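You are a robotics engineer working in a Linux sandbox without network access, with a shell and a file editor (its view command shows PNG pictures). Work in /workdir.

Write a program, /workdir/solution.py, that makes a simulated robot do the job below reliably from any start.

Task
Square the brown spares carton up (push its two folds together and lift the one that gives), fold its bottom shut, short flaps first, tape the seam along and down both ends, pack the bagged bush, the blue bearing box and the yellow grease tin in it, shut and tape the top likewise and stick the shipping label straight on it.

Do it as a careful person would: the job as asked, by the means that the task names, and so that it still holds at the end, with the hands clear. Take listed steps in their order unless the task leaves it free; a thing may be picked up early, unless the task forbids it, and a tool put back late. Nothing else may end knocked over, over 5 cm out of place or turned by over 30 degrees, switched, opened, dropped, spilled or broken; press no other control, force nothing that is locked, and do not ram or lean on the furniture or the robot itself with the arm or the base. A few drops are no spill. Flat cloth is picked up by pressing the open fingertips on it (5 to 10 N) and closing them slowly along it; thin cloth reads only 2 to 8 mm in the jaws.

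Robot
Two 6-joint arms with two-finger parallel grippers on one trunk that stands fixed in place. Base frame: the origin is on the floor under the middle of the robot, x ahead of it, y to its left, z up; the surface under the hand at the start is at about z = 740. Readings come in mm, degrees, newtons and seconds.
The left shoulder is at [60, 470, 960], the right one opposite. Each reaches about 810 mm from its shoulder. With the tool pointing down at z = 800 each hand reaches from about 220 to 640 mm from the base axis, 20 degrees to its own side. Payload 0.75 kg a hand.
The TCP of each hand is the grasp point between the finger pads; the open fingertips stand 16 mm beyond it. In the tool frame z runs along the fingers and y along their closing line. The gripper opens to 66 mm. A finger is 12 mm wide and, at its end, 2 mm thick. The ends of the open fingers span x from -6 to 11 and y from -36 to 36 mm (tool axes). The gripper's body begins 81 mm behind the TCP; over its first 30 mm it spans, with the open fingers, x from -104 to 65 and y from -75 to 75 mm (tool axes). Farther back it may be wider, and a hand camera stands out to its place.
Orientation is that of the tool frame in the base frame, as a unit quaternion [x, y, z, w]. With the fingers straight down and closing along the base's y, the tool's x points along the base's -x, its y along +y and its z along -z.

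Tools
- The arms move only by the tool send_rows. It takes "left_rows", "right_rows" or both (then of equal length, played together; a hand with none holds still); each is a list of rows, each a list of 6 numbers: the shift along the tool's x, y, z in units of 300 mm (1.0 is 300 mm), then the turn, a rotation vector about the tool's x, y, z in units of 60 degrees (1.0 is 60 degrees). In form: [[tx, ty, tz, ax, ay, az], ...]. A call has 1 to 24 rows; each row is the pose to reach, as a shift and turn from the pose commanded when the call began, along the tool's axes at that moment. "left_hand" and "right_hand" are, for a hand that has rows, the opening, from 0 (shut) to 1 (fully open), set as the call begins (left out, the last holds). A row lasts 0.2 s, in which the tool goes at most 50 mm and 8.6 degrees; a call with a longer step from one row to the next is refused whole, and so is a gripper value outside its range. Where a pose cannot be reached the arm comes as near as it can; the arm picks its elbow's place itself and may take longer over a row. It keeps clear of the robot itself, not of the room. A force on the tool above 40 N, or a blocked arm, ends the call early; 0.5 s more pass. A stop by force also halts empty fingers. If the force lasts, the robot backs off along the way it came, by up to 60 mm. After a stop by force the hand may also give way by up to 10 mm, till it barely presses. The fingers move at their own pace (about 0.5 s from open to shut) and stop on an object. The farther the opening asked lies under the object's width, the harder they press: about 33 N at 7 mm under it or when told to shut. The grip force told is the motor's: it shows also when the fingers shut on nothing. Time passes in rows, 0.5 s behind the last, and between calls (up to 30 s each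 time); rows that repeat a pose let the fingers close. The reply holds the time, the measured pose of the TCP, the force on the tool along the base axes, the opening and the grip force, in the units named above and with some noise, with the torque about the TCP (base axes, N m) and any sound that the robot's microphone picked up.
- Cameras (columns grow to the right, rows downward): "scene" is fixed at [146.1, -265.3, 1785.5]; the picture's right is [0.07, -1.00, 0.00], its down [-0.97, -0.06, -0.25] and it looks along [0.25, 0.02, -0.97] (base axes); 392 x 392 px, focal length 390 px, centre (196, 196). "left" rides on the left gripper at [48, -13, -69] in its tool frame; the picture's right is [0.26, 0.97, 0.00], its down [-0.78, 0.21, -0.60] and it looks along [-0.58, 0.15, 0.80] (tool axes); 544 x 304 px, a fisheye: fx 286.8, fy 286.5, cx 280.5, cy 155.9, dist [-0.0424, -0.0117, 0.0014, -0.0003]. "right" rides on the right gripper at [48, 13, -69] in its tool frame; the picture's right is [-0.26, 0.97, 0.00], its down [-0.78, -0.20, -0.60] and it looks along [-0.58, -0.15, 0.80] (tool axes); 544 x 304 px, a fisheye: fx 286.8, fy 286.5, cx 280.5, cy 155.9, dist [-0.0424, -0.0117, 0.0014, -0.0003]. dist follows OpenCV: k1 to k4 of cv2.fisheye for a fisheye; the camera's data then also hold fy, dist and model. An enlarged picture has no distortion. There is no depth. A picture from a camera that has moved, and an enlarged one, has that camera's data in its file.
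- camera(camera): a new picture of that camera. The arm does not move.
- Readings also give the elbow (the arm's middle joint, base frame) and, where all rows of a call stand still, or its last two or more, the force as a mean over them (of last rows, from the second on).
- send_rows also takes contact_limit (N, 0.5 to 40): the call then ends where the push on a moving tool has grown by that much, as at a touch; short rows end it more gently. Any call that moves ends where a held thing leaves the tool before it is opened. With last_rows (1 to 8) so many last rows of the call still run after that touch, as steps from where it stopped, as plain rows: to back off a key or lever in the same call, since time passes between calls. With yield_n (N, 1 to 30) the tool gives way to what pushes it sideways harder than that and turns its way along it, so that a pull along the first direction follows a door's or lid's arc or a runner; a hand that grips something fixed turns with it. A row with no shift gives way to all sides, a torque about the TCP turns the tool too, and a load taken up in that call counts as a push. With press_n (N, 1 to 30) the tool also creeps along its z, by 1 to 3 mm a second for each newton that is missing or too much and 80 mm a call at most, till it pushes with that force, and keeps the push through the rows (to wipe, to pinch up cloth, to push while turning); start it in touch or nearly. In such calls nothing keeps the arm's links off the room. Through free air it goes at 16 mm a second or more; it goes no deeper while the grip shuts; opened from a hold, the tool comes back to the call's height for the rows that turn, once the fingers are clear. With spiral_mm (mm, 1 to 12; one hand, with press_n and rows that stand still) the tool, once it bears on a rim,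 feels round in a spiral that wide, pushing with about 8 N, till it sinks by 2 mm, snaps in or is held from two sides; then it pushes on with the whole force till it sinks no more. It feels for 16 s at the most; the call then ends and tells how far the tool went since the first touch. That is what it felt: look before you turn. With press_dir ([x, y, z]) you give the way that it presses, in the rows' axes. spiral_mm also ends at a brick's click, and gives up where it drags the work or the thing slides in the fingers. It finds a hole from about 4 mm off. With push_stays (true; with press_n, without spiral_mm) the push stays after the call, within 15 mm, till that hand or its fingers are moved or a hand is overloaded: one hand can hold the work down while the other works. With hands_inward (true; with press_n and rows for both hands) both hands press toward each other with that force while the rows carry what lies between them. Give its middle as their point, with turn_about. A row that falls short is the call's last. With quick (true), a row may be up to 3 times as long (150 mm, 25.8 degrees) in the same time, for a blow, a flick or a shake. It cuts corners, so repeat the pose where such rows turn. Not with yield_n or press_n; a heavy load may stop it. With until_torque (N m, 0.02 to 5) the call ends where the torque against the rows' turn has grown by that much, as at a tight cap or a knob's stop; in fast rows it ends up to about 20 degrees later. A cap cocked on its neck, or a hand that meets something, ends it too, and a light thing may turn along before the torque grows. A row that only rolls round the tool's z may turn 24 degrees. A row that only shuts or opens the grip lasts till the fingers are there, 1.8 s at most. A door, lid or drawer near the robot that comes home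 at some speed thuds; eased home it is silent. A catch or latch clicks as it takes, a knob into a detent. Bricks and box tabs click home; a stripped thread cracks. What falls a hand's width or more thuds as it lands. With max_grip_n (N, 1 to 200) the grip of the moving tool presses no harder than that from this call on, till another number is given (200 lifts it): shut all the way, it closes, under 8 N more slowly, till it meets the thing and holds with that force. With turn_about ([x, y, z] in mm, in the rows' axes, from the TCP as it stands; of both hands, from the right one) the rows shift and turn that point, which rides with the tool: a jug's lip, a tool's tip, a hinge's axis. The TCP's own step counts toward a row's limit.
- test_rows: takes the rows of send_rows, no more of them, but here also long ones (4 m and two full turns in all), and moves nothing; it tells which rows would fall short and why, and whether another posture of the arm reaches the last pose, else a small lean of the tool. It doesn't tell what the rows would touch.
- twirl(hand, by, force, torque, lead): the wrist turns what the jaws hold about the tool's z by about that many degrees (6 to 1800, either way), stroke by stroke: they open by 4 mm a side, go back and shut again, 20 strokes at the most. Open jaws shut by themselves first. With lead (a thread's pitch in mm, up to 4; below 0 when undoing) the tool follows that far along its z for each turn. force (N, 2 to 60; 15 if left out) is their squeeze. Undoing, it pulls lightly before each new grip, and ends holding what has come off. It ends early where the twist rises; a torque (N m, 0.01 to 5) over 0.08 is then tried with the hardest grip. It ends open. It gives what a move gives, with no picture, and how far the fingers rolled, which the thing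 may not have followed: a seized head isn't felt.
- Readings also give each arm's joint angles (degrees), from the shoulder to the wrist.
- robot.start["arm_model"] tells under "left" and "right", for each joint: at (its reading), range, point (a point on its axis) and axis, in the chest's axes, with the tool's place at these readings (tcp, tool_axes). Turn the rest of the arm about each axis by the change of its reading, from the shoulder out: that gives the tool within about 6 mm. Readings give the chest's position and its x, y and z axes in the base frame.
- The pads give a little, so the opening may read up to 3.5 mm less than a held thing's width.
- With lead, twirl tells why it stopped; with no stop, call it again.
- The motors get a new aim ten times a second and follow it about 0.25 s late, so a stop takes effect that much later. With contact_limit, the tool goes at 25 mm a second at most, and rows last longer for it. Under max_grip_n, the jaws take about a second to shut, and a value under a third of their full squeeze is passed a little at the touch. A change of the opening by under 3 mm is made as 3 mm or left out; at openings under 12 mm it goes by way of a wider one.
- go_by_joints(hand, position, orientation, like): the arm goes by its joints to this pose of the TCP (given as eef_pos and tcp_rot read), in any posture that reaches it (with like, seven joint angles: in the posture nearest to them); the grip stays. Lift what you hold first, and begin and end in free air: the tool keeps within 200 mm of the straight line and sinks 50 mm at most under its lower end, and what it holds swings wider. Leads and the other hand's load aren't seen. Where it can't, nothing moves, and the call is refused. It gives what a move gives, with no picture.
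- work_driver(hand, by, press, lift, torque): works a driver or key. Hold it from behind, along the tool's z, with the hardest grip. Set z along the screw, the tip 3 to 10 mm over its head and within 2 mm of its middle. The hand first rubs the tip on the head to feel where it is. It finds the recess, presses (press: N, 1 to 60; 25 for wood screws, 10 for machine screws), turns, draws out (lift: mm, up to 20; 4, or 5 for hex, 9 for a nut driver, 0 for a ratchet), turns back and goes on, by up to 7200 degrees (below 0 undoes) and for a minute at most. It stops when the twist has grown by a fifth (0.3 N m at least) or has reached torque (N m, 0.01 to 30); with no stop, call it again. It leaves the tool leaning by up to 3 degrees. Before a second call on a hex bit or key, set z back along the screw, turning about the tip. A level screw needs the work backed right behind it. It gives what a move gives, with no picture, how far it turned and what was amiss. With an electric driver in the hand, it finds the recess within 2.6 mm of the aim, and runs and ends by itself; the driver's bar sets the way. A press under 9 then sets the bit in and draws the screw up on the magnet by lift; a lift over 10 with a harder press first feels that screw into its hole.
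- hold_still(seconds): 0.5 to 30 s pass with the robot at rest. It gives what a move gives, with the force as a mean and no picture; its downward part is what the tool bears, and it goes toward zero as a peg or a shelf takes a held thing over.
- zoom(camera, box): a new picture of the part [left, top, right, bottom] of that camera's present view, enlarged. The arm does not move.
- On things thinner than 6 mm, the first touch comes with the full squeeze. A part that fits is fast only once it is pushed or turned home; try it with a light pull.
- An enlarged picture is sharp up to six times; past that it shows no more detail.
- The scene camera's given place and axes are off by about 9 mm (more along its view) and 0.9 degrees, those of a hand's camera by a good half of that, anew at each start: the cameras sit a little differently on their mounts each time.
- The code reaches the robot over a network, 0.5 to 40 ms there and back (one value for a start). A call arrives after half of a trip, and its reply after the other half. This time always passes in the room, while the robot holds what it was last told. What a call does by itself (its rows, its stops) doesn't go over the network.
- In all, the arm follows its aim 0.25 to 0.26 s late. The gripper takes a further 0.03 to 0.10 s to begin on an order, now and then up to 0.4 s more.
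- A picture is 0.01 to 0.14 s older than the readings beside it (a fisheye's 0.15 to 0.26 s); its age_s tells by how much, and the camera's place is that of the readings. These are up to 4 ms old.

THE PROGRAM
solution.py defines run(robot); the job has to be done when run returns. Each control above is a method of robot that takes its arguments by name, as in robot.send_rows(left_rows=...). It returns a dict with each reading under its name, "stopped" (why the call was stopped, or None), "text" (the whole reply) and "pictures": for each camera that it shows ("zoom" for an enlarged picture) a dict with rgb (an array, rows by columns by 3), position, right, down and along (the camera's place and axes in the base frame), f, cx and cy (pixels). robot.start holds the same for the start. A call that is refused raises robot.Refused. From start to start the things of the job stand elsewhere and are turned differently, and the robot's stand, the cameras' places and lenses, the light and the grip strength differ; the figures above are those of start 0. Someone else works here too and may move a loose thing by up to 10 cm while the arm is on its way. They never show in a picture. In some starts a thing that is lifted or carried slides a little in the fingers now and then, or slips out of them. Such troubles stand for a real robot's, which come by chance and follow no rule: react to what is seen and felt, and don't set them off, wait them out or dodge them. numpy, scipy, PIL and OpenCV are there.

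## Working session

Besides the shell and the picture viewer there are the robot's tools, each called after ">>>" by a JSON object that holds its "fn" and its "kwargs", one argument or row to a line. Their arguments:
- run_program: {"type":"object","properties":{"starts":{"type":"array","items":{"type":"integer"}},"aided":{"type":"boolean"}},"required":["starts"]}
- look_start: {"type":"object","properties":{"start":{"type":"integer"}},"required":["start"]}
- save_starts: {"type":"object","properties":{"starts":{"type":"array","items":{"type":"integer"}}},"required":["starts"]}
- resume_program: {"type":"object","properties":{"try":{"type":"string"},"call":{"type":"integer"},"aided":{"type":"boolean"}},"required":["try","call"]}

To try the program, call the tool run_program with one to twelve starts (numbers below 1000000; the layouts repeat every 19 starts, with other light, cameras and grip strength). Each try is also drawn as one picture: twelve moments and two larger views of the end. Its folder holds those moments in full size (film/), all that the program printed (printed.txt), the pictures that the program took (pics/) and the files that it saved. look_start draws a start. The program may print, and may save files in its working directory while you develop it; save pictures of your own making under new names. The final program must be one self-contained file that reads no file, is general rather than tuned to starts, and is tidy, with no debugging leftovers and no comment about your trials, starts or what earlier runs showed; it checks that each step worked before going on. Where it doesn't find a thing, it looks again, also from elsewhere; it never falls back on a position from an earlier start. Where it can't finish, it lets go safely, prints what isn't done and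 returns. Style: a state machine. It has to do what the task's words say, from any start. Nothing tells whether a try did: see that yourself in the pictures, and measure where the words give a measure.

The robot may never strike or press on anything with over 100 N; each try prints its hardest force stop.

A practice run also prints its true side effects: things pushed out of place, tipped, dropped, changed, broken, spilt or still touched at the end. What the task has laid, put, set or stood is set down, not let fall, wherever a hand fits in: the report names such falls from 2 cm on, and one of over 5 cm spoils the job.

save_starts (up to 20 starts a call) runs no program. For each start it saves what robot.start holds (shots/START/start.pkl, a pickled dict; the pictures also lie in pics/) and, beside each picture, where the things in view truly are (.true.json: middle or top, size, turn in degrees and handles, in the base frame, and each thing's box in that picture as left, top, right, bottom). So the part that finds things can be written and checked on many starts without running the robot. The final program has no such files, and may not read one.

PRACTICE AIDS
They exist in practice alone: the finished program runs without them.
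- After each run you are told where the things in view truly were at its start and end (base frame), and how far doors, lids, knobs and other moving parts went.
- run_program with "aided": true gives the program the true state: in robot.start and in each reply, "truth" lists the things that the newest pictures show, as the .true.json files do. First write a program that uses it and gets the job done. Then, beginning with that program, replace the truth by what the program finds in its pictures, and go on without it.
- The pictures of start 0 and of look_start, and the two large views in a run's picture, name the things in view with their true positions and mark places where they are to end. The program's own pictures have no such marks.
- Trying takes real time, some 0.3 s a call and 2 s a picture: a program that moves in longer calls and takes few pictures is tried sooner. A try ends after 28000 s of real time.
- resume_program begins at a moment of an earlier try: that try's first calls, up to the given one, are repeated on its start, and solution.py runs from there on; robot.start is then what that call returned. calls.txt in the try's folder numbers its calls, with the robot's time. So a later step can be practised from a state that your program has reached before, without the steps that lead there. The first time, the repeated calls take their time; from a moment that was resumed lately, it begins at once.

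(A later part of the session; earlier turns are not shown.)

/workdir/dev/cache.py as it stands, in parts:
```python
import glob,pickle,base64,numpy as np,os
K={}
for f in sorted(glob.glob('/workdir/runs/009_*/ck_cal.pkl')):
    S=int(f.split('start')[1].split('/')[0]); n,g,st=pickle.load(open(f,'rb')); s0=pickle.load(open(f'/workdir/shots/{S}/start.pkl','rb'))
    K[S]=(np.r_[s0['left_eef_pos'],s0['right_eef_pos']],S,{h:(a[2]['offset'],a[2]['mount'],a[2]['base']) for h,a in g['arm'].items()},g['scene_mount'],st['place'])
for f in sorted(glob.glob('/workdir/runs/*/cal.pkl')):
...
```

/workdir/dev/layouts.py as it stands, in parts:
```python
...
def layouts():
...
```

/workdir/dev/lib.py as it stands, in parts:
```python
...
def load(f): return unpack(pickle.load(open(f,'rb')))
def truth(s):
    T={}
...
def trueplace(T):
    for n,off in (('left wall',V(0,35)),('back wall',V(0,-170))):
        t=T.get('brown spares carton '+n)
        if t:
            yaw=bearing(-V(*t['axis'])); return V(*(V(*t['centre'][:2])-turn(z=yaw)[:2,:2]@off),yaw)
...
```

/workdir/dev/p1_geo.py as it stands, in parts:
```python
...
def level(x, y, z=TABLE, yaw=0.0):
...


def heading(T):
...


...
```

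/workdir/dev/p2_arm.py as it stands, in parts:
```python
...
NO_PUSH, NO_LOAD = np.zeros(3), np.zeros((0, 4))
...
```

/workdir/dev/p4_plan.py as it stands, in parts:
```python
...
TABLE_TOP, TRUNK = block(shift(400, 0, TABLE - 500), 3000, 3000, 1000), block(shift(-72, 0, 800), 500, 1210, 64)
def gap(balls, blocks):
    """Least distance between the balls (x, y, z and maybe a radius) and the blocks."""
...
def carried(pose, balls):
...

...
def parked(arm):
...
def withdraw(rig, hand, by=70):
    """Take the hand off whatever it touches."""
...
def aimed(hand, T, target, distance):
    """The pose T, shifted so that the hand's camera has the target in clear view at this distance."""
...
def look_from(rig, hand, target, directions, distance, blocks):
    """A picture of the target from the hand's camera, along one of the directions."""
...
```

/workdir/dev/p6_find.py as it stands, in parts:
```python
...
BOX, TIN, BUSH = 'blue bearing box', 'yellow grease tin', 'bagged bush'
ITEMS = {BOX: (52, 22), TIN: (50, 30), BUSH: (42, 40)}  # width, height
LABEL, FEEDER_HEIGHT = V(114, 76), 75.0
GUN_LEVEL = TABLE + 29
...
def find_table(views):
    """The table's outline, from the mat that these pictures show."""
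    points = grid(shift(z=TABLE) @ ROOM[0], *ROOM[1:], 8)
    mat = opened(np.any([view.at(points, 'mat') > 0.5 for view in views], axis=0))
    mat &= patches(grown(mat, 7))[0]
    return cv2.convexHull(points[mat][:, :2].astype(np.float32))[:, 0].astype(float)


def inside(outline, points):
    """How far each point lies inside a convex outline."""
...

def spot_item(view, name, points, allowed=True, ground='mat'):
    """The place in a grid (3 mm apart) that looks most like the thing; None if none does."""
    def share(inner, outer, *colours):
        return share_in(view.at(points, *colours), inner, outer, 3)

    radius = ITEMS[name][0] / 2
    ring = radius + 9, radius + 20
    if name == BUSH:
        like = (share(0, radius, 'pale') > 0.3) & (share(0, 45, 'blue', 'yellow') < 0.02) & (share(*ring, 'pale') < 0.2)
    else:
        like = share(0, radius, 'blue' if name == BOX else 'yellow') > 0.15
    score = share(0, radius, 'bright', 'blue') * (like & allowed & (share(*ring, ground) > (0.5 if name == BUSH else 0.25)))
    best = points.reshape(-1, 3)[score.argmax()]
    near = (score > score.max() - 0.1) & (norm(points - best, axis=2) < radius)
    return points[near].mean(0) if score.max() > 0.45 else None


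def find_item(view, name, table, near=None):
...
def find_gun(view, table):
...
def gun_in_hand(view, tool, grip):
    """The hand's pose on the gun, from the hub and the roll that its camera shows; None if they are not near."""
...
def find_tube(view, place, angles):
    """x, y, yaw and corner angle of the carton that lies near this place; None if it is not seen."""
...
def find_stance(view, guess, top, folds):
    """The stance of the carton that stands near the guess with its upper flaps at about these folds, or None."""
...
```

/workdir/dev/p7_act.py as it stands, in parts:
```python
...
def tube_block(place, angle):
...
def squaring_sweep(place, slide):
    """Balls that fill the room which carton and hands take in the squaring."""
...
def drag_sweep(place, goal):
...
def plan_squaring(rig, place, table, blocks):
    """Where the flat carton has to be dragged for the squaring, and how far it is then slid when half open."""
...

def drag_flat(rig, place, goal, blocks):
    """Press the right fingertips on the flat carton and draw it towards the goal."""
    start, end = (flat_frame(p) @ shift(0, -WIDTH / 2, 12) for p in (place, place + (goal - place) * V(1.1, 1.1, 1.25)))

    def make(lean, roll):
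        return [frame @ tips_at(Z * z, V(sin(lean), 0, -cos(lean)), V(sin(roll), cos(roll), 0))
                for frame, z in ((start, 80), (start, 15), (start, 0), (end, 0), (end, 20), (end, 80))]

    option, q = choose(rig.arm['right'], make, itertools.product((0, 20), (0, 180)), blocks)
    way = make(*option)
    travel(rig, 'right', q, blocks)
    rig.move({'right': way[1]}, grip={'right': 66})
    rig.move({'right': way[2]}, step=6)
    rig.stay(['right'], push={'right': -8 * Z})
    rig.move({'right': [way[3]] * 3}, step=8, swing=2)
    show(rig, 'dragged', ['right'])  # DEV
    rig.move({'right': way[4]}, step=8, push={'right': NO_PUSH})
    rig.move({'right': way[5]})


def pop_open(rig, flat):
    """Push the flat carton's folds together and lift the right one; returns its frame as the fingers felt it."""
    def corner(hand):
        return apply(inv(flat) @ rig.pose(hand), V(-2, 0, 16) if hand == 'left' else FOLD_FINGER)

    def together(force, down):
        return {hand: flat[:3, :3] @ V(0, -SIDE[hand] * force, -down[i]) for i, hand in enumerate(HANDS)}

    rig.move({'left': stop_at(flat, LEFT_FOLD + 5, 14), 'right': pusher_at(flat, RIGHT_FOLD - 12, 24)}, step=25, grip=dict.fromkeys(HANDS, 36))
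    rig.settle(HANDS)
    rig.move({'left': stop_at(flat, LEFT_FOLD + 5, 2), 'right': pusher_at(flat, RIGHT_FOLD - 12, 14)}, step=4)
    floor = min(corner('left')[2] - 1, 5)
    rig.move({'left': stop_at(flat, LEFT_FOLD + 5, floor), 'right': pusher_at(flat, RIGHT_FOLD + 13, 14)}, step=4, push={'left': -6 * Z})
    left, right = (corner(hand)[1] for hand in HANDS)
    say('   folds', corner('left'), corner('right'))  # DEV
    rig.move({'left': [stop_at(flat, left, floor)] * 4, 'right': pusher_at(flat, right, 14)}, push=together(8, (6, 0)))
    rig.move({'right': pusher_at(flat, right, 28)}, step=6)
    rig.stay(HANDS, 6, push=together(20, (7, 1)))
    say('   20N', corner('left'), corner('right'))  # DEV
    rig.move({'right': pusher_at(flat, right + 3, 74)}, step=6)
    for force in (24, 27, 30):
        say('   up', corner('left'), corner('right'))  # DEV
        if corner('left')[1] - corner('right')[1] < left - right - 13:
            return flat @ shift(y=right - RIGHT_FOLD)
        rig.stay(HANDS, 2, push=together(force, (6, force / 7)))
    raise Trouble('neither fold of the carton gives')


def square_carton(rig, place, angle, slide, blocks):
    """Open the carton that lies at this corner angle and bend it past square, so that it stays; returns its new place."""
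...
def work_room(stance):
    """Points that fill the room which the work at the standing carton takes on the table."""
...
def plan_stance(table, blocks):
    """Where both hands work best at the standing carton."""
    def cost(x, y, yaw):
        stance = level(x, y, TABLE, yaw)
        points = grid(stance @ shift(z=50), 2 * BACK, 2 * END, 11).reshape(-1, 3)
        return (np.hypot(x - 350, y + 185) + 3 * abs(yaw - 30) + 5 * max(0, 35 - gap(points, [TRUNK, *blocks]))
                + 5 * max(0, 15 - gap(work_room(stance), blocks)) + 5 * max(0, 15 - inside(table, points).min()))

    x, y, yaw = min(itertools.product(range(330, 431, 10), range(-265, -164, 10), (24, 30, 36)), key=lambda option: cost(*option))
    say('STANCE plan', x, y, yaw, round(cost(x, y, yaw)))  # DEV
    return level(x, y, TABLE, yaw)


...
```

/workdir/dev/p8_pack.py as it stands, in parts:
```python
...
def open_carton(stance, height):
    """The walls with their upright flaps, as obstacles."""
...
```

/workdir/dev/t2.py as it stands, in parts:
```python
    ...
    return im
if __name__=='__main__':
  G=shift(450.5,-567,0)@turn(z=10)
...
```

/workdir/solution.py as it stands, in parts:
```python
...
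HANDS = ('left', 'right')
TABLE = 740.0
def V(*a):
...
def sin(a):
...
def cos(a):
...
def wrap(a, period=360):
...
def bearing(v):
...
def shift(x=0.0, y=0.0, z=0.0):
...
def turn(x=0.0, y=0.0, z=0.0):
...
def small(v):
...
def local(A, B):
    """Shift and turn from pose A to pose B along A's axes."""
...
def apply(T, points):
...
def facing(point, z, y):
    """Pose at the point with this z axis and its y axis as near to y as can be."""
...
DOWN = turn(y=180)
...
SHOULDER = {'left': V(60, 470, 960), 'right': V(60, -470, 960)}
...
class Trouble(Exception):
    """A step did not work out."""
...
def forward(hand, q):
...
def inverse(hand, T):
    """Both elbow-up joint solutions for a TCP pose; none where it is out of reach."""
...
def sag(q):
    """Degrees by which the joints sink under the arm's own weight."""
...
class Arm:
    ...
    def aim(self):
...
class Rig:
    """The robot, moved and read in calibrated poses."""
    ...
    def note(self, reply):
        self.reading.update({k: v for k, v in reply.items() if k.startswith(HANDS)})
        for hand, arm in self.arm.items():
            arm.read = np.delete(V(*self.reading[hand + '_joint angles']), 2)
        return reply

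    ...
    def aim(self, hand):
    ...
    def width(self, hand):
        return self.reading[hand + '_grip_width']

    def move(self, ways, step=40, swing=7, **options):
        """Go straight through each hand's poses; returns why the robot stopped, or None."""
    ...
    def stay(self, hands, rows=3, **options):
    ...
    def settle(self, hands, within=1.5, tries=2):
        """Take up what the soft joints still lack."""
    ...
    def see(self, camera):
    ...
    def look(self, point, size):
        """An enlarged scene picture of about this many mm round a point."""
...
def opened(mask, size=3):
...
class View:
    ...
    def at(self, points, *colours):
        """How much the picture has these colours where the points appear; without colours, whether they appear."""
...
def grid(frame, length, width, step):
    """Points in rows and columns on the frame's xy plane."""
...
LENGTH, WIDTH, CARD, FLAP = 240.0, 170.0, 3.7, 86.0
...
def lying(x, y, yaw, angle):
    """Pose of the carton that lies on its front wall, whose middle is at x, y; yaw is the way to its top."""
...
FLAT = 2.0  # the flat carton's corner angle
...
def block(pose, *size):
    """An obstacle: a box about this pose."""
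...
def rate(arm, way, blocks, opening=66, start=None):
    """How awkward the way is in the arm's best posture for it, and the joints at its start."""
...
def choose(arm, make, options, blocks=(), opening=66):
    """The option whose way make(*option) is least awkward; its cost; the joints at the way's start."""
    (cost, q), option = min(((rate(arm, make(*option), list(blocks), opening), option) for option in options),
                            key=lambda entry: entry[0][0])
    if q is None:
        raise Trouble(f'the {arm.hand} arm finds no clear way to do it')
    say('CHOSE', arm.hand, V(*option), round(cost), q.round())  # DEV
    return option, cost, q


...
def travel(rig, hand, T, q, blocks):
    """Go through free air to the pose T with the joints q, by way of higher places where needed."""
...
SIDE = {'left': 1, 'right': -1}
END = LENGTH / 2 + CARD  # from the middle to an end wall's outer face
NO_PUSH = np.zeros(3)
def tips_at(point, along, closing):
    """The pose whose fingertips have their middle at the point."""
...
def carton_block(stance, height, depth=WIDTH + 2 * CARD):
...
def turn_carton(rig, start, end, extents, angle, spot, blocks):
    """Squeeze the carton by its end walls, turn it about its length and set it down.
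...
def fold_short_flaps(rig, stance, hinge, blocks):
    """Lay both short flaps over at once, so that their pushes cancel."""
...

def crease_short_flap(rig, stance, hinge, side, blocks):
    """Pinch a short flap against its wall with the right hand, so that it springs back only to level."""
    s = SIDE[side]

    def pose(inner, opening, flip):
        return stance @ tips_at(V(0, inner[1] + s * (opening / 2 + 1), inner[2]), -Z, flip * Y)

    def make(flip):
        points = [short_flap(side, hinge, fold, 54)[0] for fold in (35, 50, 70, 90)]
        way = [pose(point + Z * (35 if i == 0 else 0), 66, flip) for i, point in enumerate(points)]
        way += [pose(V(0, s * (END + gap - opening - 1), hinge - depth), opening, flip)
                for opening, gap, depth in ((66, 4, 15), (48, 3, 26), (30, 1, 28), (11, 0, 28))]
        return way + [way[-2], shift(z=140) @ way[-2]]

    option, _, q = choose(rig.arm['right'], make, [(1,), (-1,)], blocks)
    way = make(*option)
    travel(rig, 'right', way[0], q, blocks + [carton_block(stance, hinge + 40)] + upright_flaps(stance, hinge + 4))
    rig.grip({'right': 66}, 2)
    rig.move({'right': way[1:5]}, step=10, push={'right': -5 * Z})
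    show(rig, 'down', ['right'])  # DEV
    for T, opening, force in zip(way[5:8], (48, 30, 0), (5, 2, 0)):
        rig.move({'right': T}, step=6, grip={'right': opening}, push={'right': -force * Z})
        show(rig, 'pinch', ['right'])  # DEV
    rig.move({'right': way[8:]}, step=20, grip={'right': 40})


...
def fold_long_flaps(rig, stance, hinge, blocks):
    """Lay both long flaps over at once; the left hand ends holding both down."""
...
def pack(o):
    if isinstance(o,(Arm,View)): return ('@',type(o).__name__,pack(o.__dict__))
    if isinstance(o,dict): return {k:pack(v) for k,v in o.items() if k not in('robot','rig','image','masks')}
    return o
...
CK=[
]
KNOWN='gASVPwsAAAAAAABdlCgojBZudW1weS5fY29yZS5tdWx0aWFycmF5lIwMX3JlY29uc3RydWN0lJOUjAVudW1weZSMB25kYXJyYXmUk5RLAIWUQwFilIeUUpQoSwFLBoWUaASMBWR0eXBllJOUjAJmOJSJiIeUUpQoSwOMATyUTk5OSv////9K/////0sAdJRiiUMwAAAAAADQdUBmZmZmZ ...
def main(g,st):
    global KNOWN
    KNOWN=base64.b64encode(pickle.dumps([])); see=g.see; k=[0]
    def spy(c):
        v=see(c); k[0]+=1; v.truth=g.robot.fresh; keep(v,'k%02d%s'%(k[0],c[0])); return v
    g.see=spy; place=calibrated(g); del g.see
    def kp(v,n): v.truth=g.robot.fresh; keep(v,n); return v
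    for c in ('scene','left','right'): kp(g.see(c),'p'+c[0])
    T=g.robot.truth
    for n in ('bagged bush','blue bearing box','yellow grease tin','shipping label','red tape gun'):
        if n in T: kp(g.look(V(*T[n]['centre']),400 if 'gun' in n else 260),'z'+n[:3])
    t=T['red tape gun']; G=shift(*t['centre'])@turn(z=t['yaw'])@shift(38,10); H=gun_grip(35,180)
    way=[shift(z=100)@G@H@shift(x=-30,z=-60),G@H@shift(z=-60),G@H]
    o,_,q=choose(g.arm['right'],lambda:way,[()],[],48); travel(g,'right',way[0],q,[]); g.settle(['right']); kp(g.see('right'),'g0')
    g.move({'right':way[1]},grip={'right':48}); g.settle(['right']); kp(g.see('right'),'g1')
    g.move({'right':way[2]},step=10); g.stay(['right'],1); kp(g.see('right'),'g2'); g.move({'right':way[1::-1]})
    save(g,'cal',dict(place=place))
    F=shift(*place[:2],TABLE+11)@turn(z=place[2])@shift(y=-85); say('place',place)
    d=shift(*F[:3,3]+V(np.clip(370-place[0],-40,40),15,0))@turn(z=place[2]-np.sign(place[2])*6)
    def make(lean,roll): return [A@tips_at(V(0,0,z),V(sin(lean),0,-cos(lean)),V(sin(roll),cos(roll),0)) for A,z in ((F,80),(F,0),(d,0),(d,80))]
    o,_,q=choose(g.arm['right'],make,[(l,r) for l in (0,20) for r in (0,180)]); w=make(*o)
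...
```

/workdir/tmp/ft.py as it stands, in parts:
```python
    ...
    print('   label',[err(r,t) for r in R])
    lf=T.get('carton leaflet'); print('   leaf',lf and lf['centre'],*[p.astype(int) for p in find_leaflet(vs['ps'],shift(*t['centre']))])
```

```bash
cd /workdir; rm dev/p8_pack.py; cat > dev/p8_tool.py <<'E'


# ---------------------------------------------------------------- the tape gun

ROLLER, ROLLER_RADIUS, GUN_WEIGHT = V(104, -60, 0), 12.0, 5.0
GUN = V([0, 0, 0, 56], [90, -48, 0, 30], [-110, -27, 0, 18], [-172, -27, 0, 18])  # the gun as balls
HANDLE = (19.5, 24.5)  # what the jaws read on its handle
WALL = END + ROLLER_RADIUS  # from the carton's middle to the roller on an end wall
TAIL = 60.0  # how far the tape runs down each end


def gun_blocks(gun):
    return [block(gun @ shift(x, y), *size) for x, y, size in
            ((0, 0, (100, 100, 58)), (80, -42, (76, 62, 54)), (-120, -27, (140, 24, 30)))]


def gun_grip(tilt):
    return shift(-72, -27, -11) @ turn(y=-tilt) @ DOWN @ turn(z=180)


def gun_at(y, z, lean):
    """The gun on its roller in a stance's frame, ready to roll to the left."""
    return shift(0, y, z) @ turn(x=-lean) @ facing((0, 0, 0), -X, -Y) @ shift(*-ROLLER)


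def gun_push(gun, grip, force=NO_PUSH):
    """What the hand exerts to bear the gun and to press its roller with this force."""
    hand = (gun @ grip)[:3, 3]
    torque = np.cross(apply(gun, ROLLER) - hand, force) + np.cross(apply(gun, V(-12, -10, 0)) - hand, GUN_WEIGHT * Z)
    return np.r_[force + GUN_WEIGHT * Z, torque / 1000]


def stroke_way(stance, top, grip, lean):
    """The hand's way along the seam in outline, where the gun leans so on the first wall."""
    points = [(-WALL - 55, 45, 0), (-WALL - 30, -TAIL, lean), (-WALL, -TAIL, lean), (-WALL, 5, lean), (-115, 15, 10), (10, 12, 18),
              (WALL, 12, 60), (WALL, -TAIL, 62), (WALL, -TAIL, 22), (WALL + 40, -55, 55), (WALL + 30, 50, 30)]
    return [stance @ gun_at(y, top + z, tilt) @ grip for y, z, tilt in points]


def gun_approach(gun, grip):
    return [shift(z=130) @ gun @ grip, shift(z=30) @ gun @ grip @ shift(z=-30), gun @ grip]


def gun_transit(gun, grip, end, x, y, z):
    """The hand's way from above the lying gun to the pose end. It rolls while it points down, so that the gun hangs in the jaws."""
    lifted = gun_approach(gun, grip)[0]
    upright = facing((0, 0, 0), -Z, lifted[:3, 1])
    swing = (bearing(end[:3, 1]) - bearing(upright[:3, 1])) % 360
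    return [lifted] + [shift(x, y, z) @ turn(z=swing * t) @ upright for t in np.linspace(0, 1, 4)] + [end]


def plan_gun(arm, gun, stance, top, blocks):
    """The grip, the lean on the first wall and the transit that suit the stroke best, and the joints above the gun."""
    best = np.inf, None
    for tilt in (35, 27, 43):
        grip = gun_grip(tilt)
        picking, q = rate(arm, gun_approach(gun, grip), blocks, 45)
        if q is None:
            continue
        arm.load = carried(inv(grip), GUN)
        stroking, lean = min((rate(arm, stroke_way(stance, top, grip, lean), blocks, 22)[0] + abs(lean + 35) / 2, lean) for lean in (-45, -35, -25))
        first = stroke_way(stance, top, grip, lean)[0]
        moving, via = min((rate(arm, gun_transit(gun, grip, first, *via), blocks + [carton_block(stance, top + 20)], 22, q)[0] + via[2] / 10 - 90, via)
                          for via in itertools.product((340, 400), (-520, -580), (960, 1030, 1100)))
        arm.load = NO_LOAD
        cost = picking / 2 + moving / 2 + stroking + 2 * abs(tilt - 35)
        say('   gun', tilt, lean, via, *[round(min(c, 999)) for c in (picking, moving, stroking)])  # DEV
        if cost < best[0]:
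            best = cost, (grip, lean, via, q)
    return best[1]


def grasp_gun(rig, gun, grip):
    """From above the gun, close the right hand on its handle."""
    way = gun_approach(gun, grip)
    rig.move({'right': way[1]}, grip={'right': 45})
    rig.settle(['right'])
    rig.move({'right': way[2]}, step=10, push={'right': -2 * Z})
    show(rig, 'at', ['right'])  # DEV
    rig.grip({'right': 0}, 6)
    expect(HANDLE[0] < rig.width('right') < HANDLE[1], "the jaws missed the tape gun's handle")


def release_gun(rig, gun, grip):
    """From above its place, lay the gun down and let go."""
    way = gun_approach(gun, grip)
    rig.move({'right': shift(z=35) @ way[2]}, step=25, swing=5, push={'right': gun_push(gun, grip)})
    rig.move({'right': way[2]}, step=6, push={'right': NO_PUSH})
    show(rig, 'down', ['right'])  # DEV
    rig.arm['right'].load = NO_LOAD
    rig.move({'right': way[2:] * 3 + way[1::-1]}, step=20, grip={'right': 45})


def corner_hold(stance, top, lift=0.0):
    """The left hand on the far flap's corner, out of the gun's way."""
    head = V(sin(40), cos(40), 0)
    return stance @ tips_at(V(58, 85, top + 3 + lift), -head * sin(58) - Z * cos(58), V(head[1], -head[0], 0))


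class Stroke:
    """The gun's roller, led over a carton by its y, its height over the top and the gun's lean."""

    def __init__(self, rig, stance, top, grip):
        self.rig, self.stance, self.top, self.grip = rig, stance, top, grip
        self.width = rig.width('right')

    def go(self, points, force=(0, 0), step=4):
        guns = [self.stance @ gun_at(y, self.top + z, lean) for y, z, lean in points]
        push = gun_push(guns[-1], self.grip, self.stance[:3, :3] @ V(0, *force))
        self.rig.move({'right': [gun @ self.grip for gun in guns]}, step=step, swing=5, push={'right': push})
        say('#', self.rig.robot.n, V(*points[-1]), V(*force), 'roller', self.roller(), 'w', self.rig.width('right'), 'felt %.1f' % self.felt(np.sign(points[-1][0])), 'L', apply(inv(self.stance), self.rig.pose('left')[:3, 3]).round())  # DEV

    def roller(self):
        return apply(inv(self.stance) @ self.rig.pose('right') @ inv(self.grip), ROLLER) - self.top * Z

    def felt(self, side):
        """The roller's push on an end wall, from the twist in the wrist."""
        tool = self.rig.pose('right')
        free, pressing = (gun_push(tool @ inv(self.grip), self.grip, -side * force * self.stance[:3, 1])[3:] @ tool[:3, 2]
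                          for force in (0, 1))
        return (-V(*self.rig.reading['right_torque']) @ tool[:3, 2] - free) / (pressing - free)

    def on_wall(self, side, y, heights, lean):
        """Roll along an end wall, hard enough for the tape to stick but not to pry the jaws open; returns the wall's y."""
        push, wall = 5.0, None
        for z in heights:
            for _ in range(5):
                self.go([(y, z, lean)] * 2, (-side * push, 0))
                felt = self.felt(side)
                if felt < 2:
                    y -= side * 5
                    continue
                wall = wall or self.roller()[1] + side * felt
                if felt > 4.9 or self.rig.width('right') > self.width + 0.5:
                    break
                push = min(push + min(1.2 * (5.4 - felt), 2.5), 12)
            expect(wall, "the roller does not meet the carton's end")
        return wall

    def run(self, lean):
        """Tape up the right end, along the seam and down the left end, and cut; the left hand holds the carton."""
        rig, stance, top = self.rig, self.stance, self.top
        rig.stay(['left'], push={'left': -16 * Z})
        self.go([(-WALL - 30, -TAIL, lean)], step=15)
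        self.go([(-WALL - 6, -TAIL, lean)], step=6)
        off = np.clip(self.on_wall(-1, -WALL, (-TAIL, -40, -20, -4), lean) + WALL, -8, 8)
        self.go([(off - WALL, 5, lean), (off - WALL, 14, lean + 10), (off - 124, 19, 0), (off - 115, 19, 10)])
        self.go([(off - 115, 14, 10)] * 3, (0, -8))
        z = np.clip(self.roller()[2], 4, 20)
        self.go([(-60, z, 15), (10, z, 18)], (0, -8), 8)
        rig.move({'left': shift(*stance[:3, :3] @ V(0, 5, 25)) @ rig.aim('left')}, step=10, push={'left': NO_PUSH})
        rig.move({'left': [corner_hold(stance, top, 30), corner_hold(stance, top, 8)]}, step=20, swing=3, grip={'left': 20})
        rig.move({'left': corner_hold(stance, top)}, step=5)
        rig.stay(['left'], push={'left': -16 * Z})
        self.go([(60, z, 30), (105, z, 50)], (0, -7), 8)
        self.go([(off + 121, z, 57)], (0, -6))
        self.go([(off + WALL + 6, 8, 62), (off + WALL + 6, -14, 62)])
        wall = self.on_wall(1, off + WALL, (-14, -30, -45, -TAIL), 62)
        self.go([(wall + 2, -TAIL, 37), (wall + 6, 5 - TAIL, 22)], (-3, 0))
        self.go([(wall + 24, 5 - TAIL, 45), (wall + 40, 5 - TAIL, 55)], step=5)
        self.go([(wall + 30, -20, 45), (wall + 30, 50, 30)], step=8)


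# ---------------------------------------------------------------- the things to pack

BERTHS = {BOX: (30, 3), TIN: (-23, -32), BUSH: (-30, 26)}  # in the carton, clear of the short flaps' sweep
FLOOR = 2 * CARD


def item_block(name, pose):
    width, height = ITEMS[name]
    return block(pose @ shift(z=height / 2), width, width, height)


def item_grip(name, turned, lean):
    height = ITEMS[name][1]
    tips = height / 3
    return turn(z=turned) @ shift(z=(height + tips) / 2) @ turn(y=-lean) @ DOWN @ shift(-3, 0, (height - tips) / 2 - 16)


def in_carton(pose):
    return pose[2, 3] > TABLE + 1


def item_way(hand, name, pose, grip, looking):
    """The hand's way down to a thing at this pose; it begins clear of the carton, or where the camera sees the thing."""
    T = pose @ grip
    if in_carton(pose):
        return [shift(z=2 * OPEN_END - 30) @ T, shift(z=30) @ T, T]
    return [aimed(hand, T, pose[:3, 3], 215) if looking else shift(z=90) @ T, shift(z=35) @ T, T]


def plan_carry(arm, name, source, target, blocks):
    """The least awkward grips on a thing at its old and its new place, each with the joints above it; None if there are none."""
    def rated(pose, lean, step, looking):
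        grips = [item_grip(name, turned, lean) for turned in range(0, 360, step)]
        return min(((*rate(arm, item_way(arm.hand, name, pose, grip, looking), blocks, 66 if looking else ITEMS[name][0] + 8), grip)
                    for grip in grips), key=lambda entry: entry[0])

    best = np.inf, None
    for lean in (13, 18, 23, 28) if in_carton(target) else (0, 15, 30):
        pick = rated(source, lean, 90 if name == BOX else 30, True)
        put = pick[1] is not None and rated(target, lean, 90 if name == BOX and in_carton(target) else 15, False)
        if put and pick[0] + put[0] < best[0]:
            best = pick[0] + put[0], (pick[:0:-1], put[:0:-1])
    say('CARRY', arm.hand, name, round(min(best[0], 999)), *[w[1].round() for w in best[1] or []])  # DEV
    return best[1]


def grasp_item(rig, hand, name, way):
    rig.move({hand: way[1]}, step=25)
    rig.settle([hand])
    rig.move({hand: way[2]}, step=10)
    show(rig, 'at', [hand])  # DEV
    expect(rig.pose(hand)[2, 3] - way[2][2, 3] < 8, f'the fingers came down on the {name}')
    rig.grip({hand: 0}, 5)
    expect(-8 < rig.width(hand) - ITEMS[name][0] < 5, f'the jaws missed the {name}')
    rig.arm[hand].load = V([0, 0, 10, 36])
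    rig.move({hand: way[1::-1]}, step=20)


def release_item(rig, hand, name, way):
    rig.move({hand: way[1]}, step=20)
    rig.settle([hand], 3, 1)
    rig.move({hand: shift(z=-3) @ way[2]}, step=6)
    show(rig, 'down', [hand])  # DEV
    expect(rig.pose(hand)[2, 3] - way[2][2, 3] < 12, f'the {name} came down on something')
    rig.arm[hand].load = NO_LOAD
    rig.grip({hand: rig.width(hand) + 10})
    rig.move({hand: way[1::-1]}, step=20)


# ---------------------------------------------------------------- the label

PINCH = -45.0  # where the jaws take the label's free end


def label_pinch(label, x, z, flip, aside, pitch=25):
    """The fingertips at x and z from the label's pinched spot, one over the other."""
    return label @ shift(PINCH) @ turn(z=aside) @ tips_at(V(x, 0, z), V(cos(pitch), 0, -sin(pitch)), flip * V(sin(pitch), 0, cos(pitch)))


def peeling_way(label, *hold):
    return [label_pinch(label, x, z, *hold) for x, z in ((-40, 70), (-40, 0), (0, 0), (-15, 25), (-65, 80), (-65, 170))]


def laying_way(label, *hold):
    return [label_pinch(label, x, z, *hold, pitch) for x, z, pitch in
            ((25, 110, 25), (25, 60, 25), (15, 35, 25), (8, 12, 27), (8, 17, 27), (-25, 17, 27), (-85, 80, 27))]


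def dab_at(label, x, z, lean, flip):
    """The right fingertips over a line across the label."""
    return label @ tips_at(V(x, 0, z + 5 * sin(lean)), V(-sin(lean), 0, -cos(lean)), flip * Y)


def dab(rig, label, x, *hold):
    """Press the label down with the right fingertips, and keep them there."""
    if rig.arm['right'].push.any():
        rig.move({'right': shift(z=15) @ rig.aim('right')}, step=8, push={'right': NO_PUSH})
    rig.move({'right': dab_at(label, x, 16, *hold)}, step=20)
    rig.move({'right': dab_at(label, x, 0, *hold)}, step=6)
    rig.stay(['right'], push={'right': -8 * Z})
E
cat > dev/p9_job.py <<'E'


# ---------------------------------------------------------------- the job

LOOKOUTS = [V(x, y, TABLE) for x, y in ((350, 170), (380, -620), (520, 120), (330, -60), (500, -380), (300, -780), (300, 300))]
FROM_ABOVE = [V(0, 0, -1), V(0.4, 0, -1), V(0.3, 0.5, -1), V(0.3, -0.5, -1)]
STEPS = ['square the carton', 'shut and tape its bottom', *(f'pack the {name}' for name in ITEMS), 'shut and tape its top', 'stick the label on']
TRIES = 5  # for each state


class Job:
    """The state machine: each state looks, acts, checks and returns the next state."""

    def __init__(self, robot):
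        self.rig = Rig(robot)
        self.calibrated = False
        self.done, self.troubles = set(), Counter()
        self.table = self.label = self.feeder = self.gun = None
        self.leaflet, self.items = [], {}
        self.place, self.angle, self.plan = None, FLAT, None  # the lying carton, and where it is to be squared
        self.stance, self.work = None, None  # the standing carton, and where it should stand
        self.top, self.folds = 2 * OPEN_END - FLAP + CARD, np.zeros(4)  # its upper end: height when shut, flaps' angles
        self.stroke = self.gun_home = None  # grip, lean and transit of the gun in the hand; where it was taken from
        self.held = None  # hand, name and way back of a thing to pack
        self.label_hold = None
        self.strips = 0

    # ------------------------------------------------------------ what stands where

    @property
    def upper_end(self):
        return 'bottom' if self.top > 150 else 'top'

    def furniture(self):
        """The obstacles that stay where they are."""
        return self.leaflet + ([self.feeder] if self.feeder else []) + (gun_blocks(self.gun) if self.gun is not None else [])

    def blocks(self, but=None):
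        return self.furniture() + [item_block(name, pose) for name, pose in self.items.items() if name != but]

    def carton(self):
        if self.stance is not None:
            return [carton_block(self.stance, self.top + (FLAP if min(self.folds) < 80 else 0))]
        return [] if self.place is None else [tube_block(self.place, self.angle)]

    def park(self, hands=HANDS):
        for hand in hands:
            travel(self.rig, hand, parked(self.rig.arm[hand]), self.blocks() + self.carton())

    def views(self, near, size, hands):
        """Pictures of a place and then of the whole table, from ever more standpoints."""
        if near is not None:
            yield self.rig.look(near, size)
        yield self.rig.see('scene')
        for point in [near] * (near is not None) + LOOKOUTS:
            hand = min(hands, key=lambda hand: norm(point - SHOULDER[hand]))
            with suppress(Trouble):
                yield look_from(self.rig, hand, point, FROM_ABOVE, 380, self.blocks() + self.carton())

    def seek(self, what, find, near=None, size=400, hands=HANDS):
        """What find() makes out in the first picture that shows it."""
        for view in self.views(near, size, hands):
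            found = find(view)
            if found is not None:
                return found
        raise Trouble(f'the {what} is not to be seen')

    def locate_flat(self):
        self.park()
        self.place = self.seek('flat carton', flat_carton)
        self.place = self.seek('flat carton', flat_carton, lying(*self.place, FLAT)[:3, 3], 620)

    def locate_tube(self, angles):
        self.park()
        found = self.seek('carton', lambda view: find_tube(view, self.place, angles), lying(*self.place, 60)[:3, 3], 620)
        self.place, self.angle = found[:3], found[3]
        say('TUBE', found); tr(self.rig)  # DEV

    def locate_carton(self):
        self.park()
        self.stance = self.seek('carton', lambda view: find_stance(view, self.stance, self.top, self.folds),
                                self.stance[:3, 3] + Z * self.top * 0.7, 520)
        check_stance(self)  # DEV

    def locate_item(self, name):
        near = self.items[name][:3, 3] if name in self.items else None
        self.items[name] = self.seek(name, lambda view: find_item(view, name, self.table), near)
        check_item(self, name)  # DEV

    def locate_label(self):
        rough = self.seek('label', lambda view: find_label(view, level(500, 0, TABLE + FEEDER_HEIGHT), 600, 900))
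        self.label = self.seek('label', lambda view: find_label(view, rough, 240, 240), rough[:3, 3], 260)
        self.feeder = block(self.label @ shift(26, 0, -FEEDER_HEIGHT / 2), 118, 120, FEEDER_HEIGHT)

    def locate_gun(self):
        """Find the gun, and look at it again from close above."""
        def find(view):
            return find_gun(view, self.table)

        if self.gun is None:
            self.gun = self.seek('tape gun', find, hands=['right'])
        found = find(look_from(self.rig, 'right', apply(self.gun, V(-30, -10, 0)), FROM_ABOVE, 330, self.blocks() + self.carton()))
        if found is None:
            self.gun = None
            raise Trouble('the tape gun is not where it was')
        self.gun = found
        check_gun(self)  # DEV

    def free_spot(self, name, sweep, hand):
        """A place on the table for a thing, clear of the sweep and of all else, that this hand and the right one reach."""
        def cost(spot):
            reach = max(norm((spot - SHOULDER[h])[:2]) for h in (hand, 'right'))
            room = min(gap(np.r_[spot + 20 * Z, 36][None], [TRUNK, *self.blocks(name), *self.carton()]), norm((sweep - spot)[:, :2], axis=1).min() - 30)
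            return max(reach - 540, 0) / 2 + 8 * max(0, 45 - room) + 8 * max(0, 50 - inside(self.table, spot))

        spots = sorted(grid(level(380, 0), 360, 560, 20).reshape(-1, 3), key=cost)
        return [level(*spot[:2]) for spot in spots[:40:5]]

    def carry(self, hand, name, target, plan):
        """Take a thing from its place to the target, if a close look shows it where it is expected."""
        rig, source, ((pick, above), (put, over)) = self.rig, self.items[name], plan
        blocks = self.blocks() + self.carton()
        travel(rig, hand, above, blocks)
        rig.grip({hand: 66}, 2)
        if not in_carton(source):
            seen = find_item(rig.see(hand), name, self.table, source)
            expect(seen is not None, f'the {name} is not where it was')
            self.items[name] = seen = level(*seen[:2, 3], TABLE, heading(source) + (name == BOX) * wrap(heading(seen) - heading(source), 90))
            check_item(self, name)  # DEV
            expect(norm(seen[:2, 3] - source[:2, 3]) < 25, f'the {name} has been moved')
            source = seen
        way = item_way(hand, name, source, pick, True)
        self.held = hand, name, way
        grasp_item(rig, hand, name, way)
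        travel(rig, hand, over, self.blocks(name) + self.carton())
        release_item(rig, hand, name, item_way(hand, name, target, put, False))
        self.held, self.items[name] = None, target

    def set_aside(self, name, sweep):
        """Move a thing to a free spot from which the right hand can pack it."""
        for hand in sorted(HANDS, key=lambda hand: norm(self.items[name][:3, 3] - SHOULDER[hand])):
            for spot in self.free_spot(name, sweep, hand):
                plan = plan_carry(self.rig.arm[hand], name, self.items[name], spot, self.blocks(name) + self.carton())
                if plan:
                    say('ASIDE', name, spot[:2, 3])  # DEV
                    return self.carry(hand, name, spot, plan)
        raise Trouble(f'the {name} cannot be moved')

    # ------------------------------------------------------------ states: getting ready

    def survey(self):
        self.park()
        views = [self.rig.see(camera) for camera in ('scene', *HANDS)]
        self.table = find_table(views)
        self.locate_label()
        self.leaflet = leaflet_blocks(find_leaflet(views[0], self.label))
        self.locate_flat()
        if not self.calibrated:
            return self.calibrate
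        self.gun = find_gun(views[2], self.table)
        self.locate_gun()
        for name in ITEMS:
            self.locate_item(name)
        self.work = plan_stance(self.table, self.furniture())
        return self.make_room

    def calibrate(self):
        calibrate(self.rig, self.place, self.blocks())
        self.calibrated = True
        return self.survey

    def make_room(self):
        """Move the things to pack, and then the flat carton, to where the carton can be opened."""
        self.locate_flat()
        goal, _ = self.plan = plan_squaring(self.rig, self.place, self.table, self.furniture())
        sweep = np.vstack([squaring_sweep(*self.plan), drag_sweep(self.place, goal), np.pad(work_room(self.work), ((0, 0), (0, 1)))])
        for name, pose in self.items.items():
            if gap(sweep, [item_block(name, pose)]) < 14:
                self.locate_item(name)
                self.set_aside(name, sweep[sweep[:, 2] < TABLE + 70, :3])
                return self.make_room
        if np.array_equal(goal, self.place):
            return self.square
        drag_flat(self.rig, self.place, goal, self.blocks())
        before = self.place
        self.locate_flat()
        expect(norm(self.place - goal) < norm(before - goal) - 2, 'the flat carton does not follow the hand')
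        return self.make_room

    # ------------------------------------------------------------ states: the carton

    def square(self):
        if self.angle == FLAT and self.troubles['square'] == 0:
            slide = self.plan[1]
        else:
            self.locate_tube((FLAT, 45, 85))
            if self.angle < 15:
                self.angle = FLAT
            slide = next((s for s in (0, 45, 90, 135) if gap(squaring_sweep(self.place, s), self.blocks()) > 6), 0)
        if self.angle < 72:
            self.place, self.angle = square_carton(self.rig, self.place, self.angle, slide, self.blocks()), 85
            self.locate_tube((85, 50))
        expect(72 < self.angle < 108, 'the carton springs back from square')
        self.done.add('square the carton')
        return self.stand_up

    def stand_up(self):
        """Stand the carton on its top flaps."""
        if self.troubles['stand_up']:
            self.locate_tube((85,))
        middle = lying(*self.place, self.angle)[:3, 3]
        turn_carton(self.rig, level(*middle[:2], TABLE, self.place[2]), self.work, (OPEN_END, BACK, BACK), 90, (0, 30), self.blocks())
        self.stance = self.work
        return self.fold_shorts

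    def fold_shorts(self):
        self.locate_carton()
        if self.astray():
            return self.fold_shorts
        fold_short_flaps(self.rig, self.stance, self.top, self.blocks())
        self.folds = V(42, 0, 42, 0)
        return self.crease_shorts

    def crease_shorts(self):
        for flap, side in ((0, 1), (2, -1)):
            if self.folds[flap] < 90:
                self.locate_carton()
                crease_short_flap(self.rig, self.stance, self.top, side, self.blocks())
                self.folds[flap] = 95
        return self.fold_longs

    def astray(self):
        """Set the carton back on its place if it has wandered too far for the work; tells whether it had."""
        off = local(self.work, self.stance)
        if norm(off[:2]) < 35 and -7 < off[5] < 14:
            return False
        below, above = (OPEN_END if self.upper_end == 'bottom' else SHUT_END), OPEN_END
        turn_carton(self.rig, self.stance, self.work, (BACK, below, above), 0, (0, 20), self.blocks())
        self.stance = self.work
        return True

    def fold_longs(self):
        self.locate_carton()
        if self.astray():
            return self.fold_longs
        self.locate_gun()
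        if not plan_gun(self.rig.arm['right'], self.gun, self.stance, self.top, self.blocks()[:len(self.leaflet) + 1]):
            raise Trouble('nudge')
        fold_long_flaps(self.rig, self.stance, self.top, self.blocks())
        self.folds[:] = 90
        return self.take_gun

    # ------------------------------------------------------------ states: the tape

    def take_gun(self):
        """The left hand holds the flaps down meanwhile."""
        rig = self.rig
        rig.stay(['left'], 1, push={'left': -12 * Z})
        self.locate_gun()
        around, gun, self.gun = self.blocks() + self.carton(), self.gun, None
        plan = plan_gun(rig.arm['right'], gun, self.stance, self.top, self.blocks())
        self.gun = gun
        expect(plan, 'no grip on the tape gun suits the stroke')
        grip, lean, via, above = plan
        travel(rig, 'right', above, around)
        grasp_gun(rig, gun, grip)
        self.stroke, self.gun = (grip, lean, via), None
        self.gun_home = gun if self.gun_home is None else self.gun_home
        rig.arm['right'].load = carried(inv(grip), GUN)
        way = gun_transit(gun, grip, stroke_way(self.stance, self.top, grip, lean)[0], *via)
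        rig.move({'right': shift(z=30) @ gun @ grip}, step=8, push={'right': gun_push(gun, grip)})
        rig.move({'right': way}, step=25, swing=5.5, push={'right': gun_push(way[-1] @ inv(grip), grip)})
        return self.tape

    def tape(self):
        rig, (grip, lean, _) = self.rig, self.stroke
        rig.stay(['right'], 1)
        seen = gun_in_hand(rig.see('right'), rig.pose('right'), grip)
        expect(seen is not None and HANDLE[0] < rig.width('right') < HANDLE[1], 'the tape gun has slipped in the jaws')
        say('   gun in hand: roller', apply(grip @ inv(seen), ROLLER) - ROLLER); inhand(rig, seen)  # DEV
        self.strips += 1
        Stroke(rig, self.stance, self.top, seen).run(lean)
        return self.return_gun

    def return_gun(self):
        rig, (grip, lean, via) = self.rig, self.stroke
        way = gun_transit(self.gun_home, grip, stroke_way(self.stance, self.top, grip, lean)[0], *via)
        rig.move({'right': way[-2::-1]}, step=25, swing=5.5, push={'right': gun_push(self.gun_home, grip)})
        release_gun(rig, self.gun_home, grip)
        self.gun, self.stroke, self.gun_home = self.gun_home, None, None
        rig.move({'left': shift(z=20) @ rig.aim('left')}, step=10, push={'left': NO_PUSH})
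        withdraw(rig, 'left')
        return self.check_tape

    def check_tape(self):
        self.locate_carton()
        view = self.rig.look(self.stance[:3, 3] + Z * self.top, 330)
        keep(view, 'seam%d' % self.rig.robot.n)  # DEV
        shares = [taped(view, self.stance @ shift(z=self.top) @ turn(z=90), 2 * END - 12)]
        for hand, side in SIDE.items():
            wall = self.stance @ facing((0, side * END, self.top - 25), side * Y, X)
            directions = [self.stance[:3, :3] @ V(x, -side, -0.7) for x in (0, 0.35, -0.35, 0.7)]
            view = look_from(self.rig, hand, wall[:3, 3], directions, 230, self.blocks() + self.carton())
            keep(view, 'wall%d' % self.rig.robot.n)  # DEV
            shares.append(taped(view, wall, 40))
        say('TAPE', V(*shares) * 100)  # DEV
        self.done.add(f'shut and tape its {self.upper_end}')
        self.strips = 0
        return self.turn_over if self.upper_end == 'bottom' else self.take_label

    def turn_over(self):
        self.locate_carton()
        turn_carton(self.rig, self.stance, self.work, (BACK, OPEN_END, SHUT_END), 180, (0, -30), self.blocks())
        self.stance, self.top, self.folds = self.work, 2 * SHUT_END, np.zeros(4)
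        return self.pack

    # ------------------------------------------------------------ states: the contents

    def pack(self):
        self.locate_carton()
        name = next((name for name in ITEMS if f'pack the {name}' not in self.done), None)
        if name is None:
            return self.fold_shorts
        if self.astray():
            return self.pack
        self.locate_item(name)
        berth = self.stance @ shift(*BERTHS[name], FLOOR)
        plan = plan_carry(self.rig.arm['right'], name, self.items[name], berth, self.blocks(name) + open_carton(self.stance, self.top + FLAP - CARD))
        if not plan:
            expect(norm((self.items[name][:3, 3] - SHOULDER['right'])[:2]) > 500, f'there is no way to pack the {name}')
            self.set_aside(name, work_room(self.stance))
            return self.pack
        self.carry('right', name, berth, plan)
        keep(self.rig.see('right'), 'in%d' % self.rig.robot.n); self.park(); pic(self.rig, 'packed%d' % self.rig.robot.n, berth[:3, 3], 300); check_item(self, name)  # DEV
        self.done.add(f'pack the {name}')
        return self.pack

    # ------------------------------------------------------------ states: the label

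    def label_spot(self, across):
        return self.stance @ shift(across, 0, self.top) @ turn(z=-90)

    def take_label(self):
        rig, arm = self.rig, self.rig.arm['left']
        self.park()
        self.locate_label()
        blocks = [b for b in self.blocks() if b is not self.feeder] + self.carton()

        def make(flip, aside, across):
            return peeling_way(self.label, flip, aside) + laying_way(self.label_spot(across), flip, aside)[:2]

        self.label_hold, q = choose(arm, make, itertools.product((1, -1), (0,), (42, -42)), blocks, 28)
        way = make(*self.label_hold)
        travel(rig, 'left', q, blocks + [self.feeder])
        rig.move({'left': way[1]}, step=20, grip={'left': 28})
        rig.settle(['left'])
        rig.move({'left': way[2]}, step=8)
        rig.grip({'left': 0}, 5)
        rig.move({'left': way[3]}, step=6)
        rig.move({'left': way[4]}, step=10)
        rig.move({'left': way[5:7]}, step=25)
        return self.stick_label

    def stick_label(self):
        rig, (*hold, across) = self.rig, self.label_hold
        spot = self.label_spot(across)
        rig.settle(['left'])
        pic(rig, 'label', spot[:3, 3] + 80 * Z, 300); keep(rig.see('left'), 'label_l'); check_label(self, spot)  # DEV
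        way = laying_way(spot, *hold)

        def make(*dabbing):
            return [dab_at(spot, x, z, *dabbing) for x, z in ((130, 90), (40, 30), (40, 0), (-50, 0))]

        dabbing, q = choose(rig.arm['right'], make, itertools.product((15, 30), (1, -1)), self.blocks(), 50)
        travel(rig, 'right', q, self.blocks() + self.carton())
        rig.grip({'right': 50}, 2)
        rig.move({'left': way[1:4]}, step=7)
        for x in (40, 15):
            dab(rig, spot, x, *dabbing)
        rig.move({'left': way[4]}, step=2, grip={'left': 14})
        rig.move({'left': way[5]}, step=5)
        rig.move({'left': way[6]}, step=20)
        self.label_hold = None
        for x in (-8, -30, -50):
            dab(rig, spot, x, *dabbing)
        rig.move({'right': shift(z=20) @ rig.aim('right')}, step=8, push={'right': NO_PUSH})
        withdraw(rig, 'right')
        return self.check_label

    def check_label(self):
        self.locate_carton()
        lid = self.stance @ shift(z=self.top)
        label = self.seek('label', lambda view: find_label(view, lid @ turn(z=90), 280, 210), lid[:3, 3], 330)
        off = local(lid, label)
        say('LABEL', off); pic(self.rig, 'end', lid[:3, 3], 330); check_label(self, lid)  # DEV
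        expect(abs(wrap(off[5], 90)) < 6, 'the label is askew')
        self.done.add('stick the label on')
        return None

    # ------------------------------------------------------------ troubles

    def recover(self, state, trouble):
        """Let go safely after a trouble; returns the state to go on from, or None."""
        print(f'{state.__name__}: {trouble}')
        self.troubles[state.__name__] += 1
        return None


def run(robot):
    job = Job(robot)
    state = job.survey
    while state:
        try:
            state = state()
        except Trouble as trouble:
            state = job.recover(state, trouble)
    left = [step for step in STEPS if step not in job.done]
    print('Not done: ' + '; '.join(left) if left else 'Done.')
E
python3 - <<'E'
def sub(f,a,b,n=1):
    s=open(f).read(); assert s.count(a)>=1,(f,a); open(f,'w').write(s.replace(a,b) if n==0 else s.replace(a,b,n))
f='/workdir/dev/p6_find.py'
sub(f,"def spot_item(",'''def leaflet_blocks(foot):
    """The leaflet that leans back from this foot line, as an obstacle."""
    if len(foot) < 2:
        return []
    foot = np.array(foot)
    front = foot[foot[:, 0] < foot[:, 0].min() + 45]
    yaw = np.clip(-bearing([1, np.polyfit(front[:, 1], front[:, 0], 1)[0]]), -15, 15) if len(front) > 3 else 0
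    frame = level(front[:, 0].mean(), front[:, 1].mean(), TABLE, yaw)
    return [block(frame @ turn(y=20) @ shift(40, 0, 140), 100, max(np.ptp(front[:, 1]) + 100, 520), 300)]


def spot_item(''')
open(f,'a').write('''

def taped(view, frame, length):
    """The share of a line along the frame's x axis that the picture shows under tape."""
    return np.mean(view.at(grid(frame, length, 24, 4), 'tape').mean(1) > 0.5)
''')
E
cat > dev/harness.py <<'E'

# ================= DEV HARNESS
import pickle, base64, traceback, time
np.set_printoptions(precision=1, suppress=True, linewidth=250)
LOG=open('log.txt','w')
def say(*a): print(*a,file=LOG,flush=True)
class Spy:
    def __init__(s,robot,n=0): s.r=robot; s.n=n; s.start=robot.start; s.Refused=robot.Refused; s.truth={t['name']:t for t in robot.start.get('truth') or []}; s.fresh=[]; s.t=0
    def __getattr__(s,k):
        f=getattr(s.r,k)
        def call(**kw):
            s.n+=1
            r=f(**kw); s.t=r.get('t',s.t); s.text=r.get('text')
            if r.get('truth'): s.fresh=r['truth']; s.truth.update({t['name']:t for t in r['truth']})
            if r.get('stopped'): say('  STOP #%d'%s.n,r['stopped'][:160])
            for key in r:
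                if 'sound' in key and r[key]: say('  SOUND #%d'%s.n,r[key])
            return r
        return call
def pack(o):
    if type(o).__name__ in('Arm','View','Rig','Job'): return ('@',type(o).__name__,pack(o.__dict__))
    if type(o) is dict: return {k:pack(v) for k,v in o.items() if k not in('robot','image','masks')}
    return o
def unpack(o):
    if isinstance(o,tuple) and len(o)==3 and isinstance(o[0],str) and o[0]=='@':
        x=globals()[o[1]].__new__(globals()[o[1]]); x.__dict__.update(unpack(o[2])); return x
    if type(o) is dict: return {k:unpack(v) for k,v in o.items()}
    return o
def save(job,name):
    g=job.rig; p=pack(job); p[2]['rig'][2]['scene_given']=dict(g.scene_given,rgb=None)
    pickle.dump((g.robot.n,p,name),open('ck_%03d_%s.pkl'%(g.robot.n,name),'wb'))
def begin(robot):
    job=Job(Spy(robot)); state='survey'
    if CK:
        here=V(*robot.start['left_eef_pos'],*robot.start['right_eef_pos'])
        n,p,state=pickle.loads(base64.b64decode(CK[0])); fresh=job.__dict__; job=unpack(p); job.__dict__={**fresh,**job.__dict__}
        g=job.rig; far=norm(V(*g.reading['left_eef_pos'],*g.reading['right_eef_pos'])-here); g.robot=Spy(robot,n); g.note(robot.start); say('resumed',round(far,1))
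    elif CACHE:
        g=job.rig; here=V(*robot.start['left_eef_pos'],*robot.start['right_eef_pos'])
        for sig,S,arms,sm,place in pickle.loads(base64.b64decode(KNOWN)):
            if norm(sig-here)<1:
                for h in HANDS: g.arm[h].offset,g.arm[h].mount,g.arm[h].base=arms[h]
                g.scene_mount=sm; job.calibrated=True
    return job,state
def show(g,tag='',hands=HANDS):
    for h in hands:
        P,A=g.pose(h),g.aim(h)
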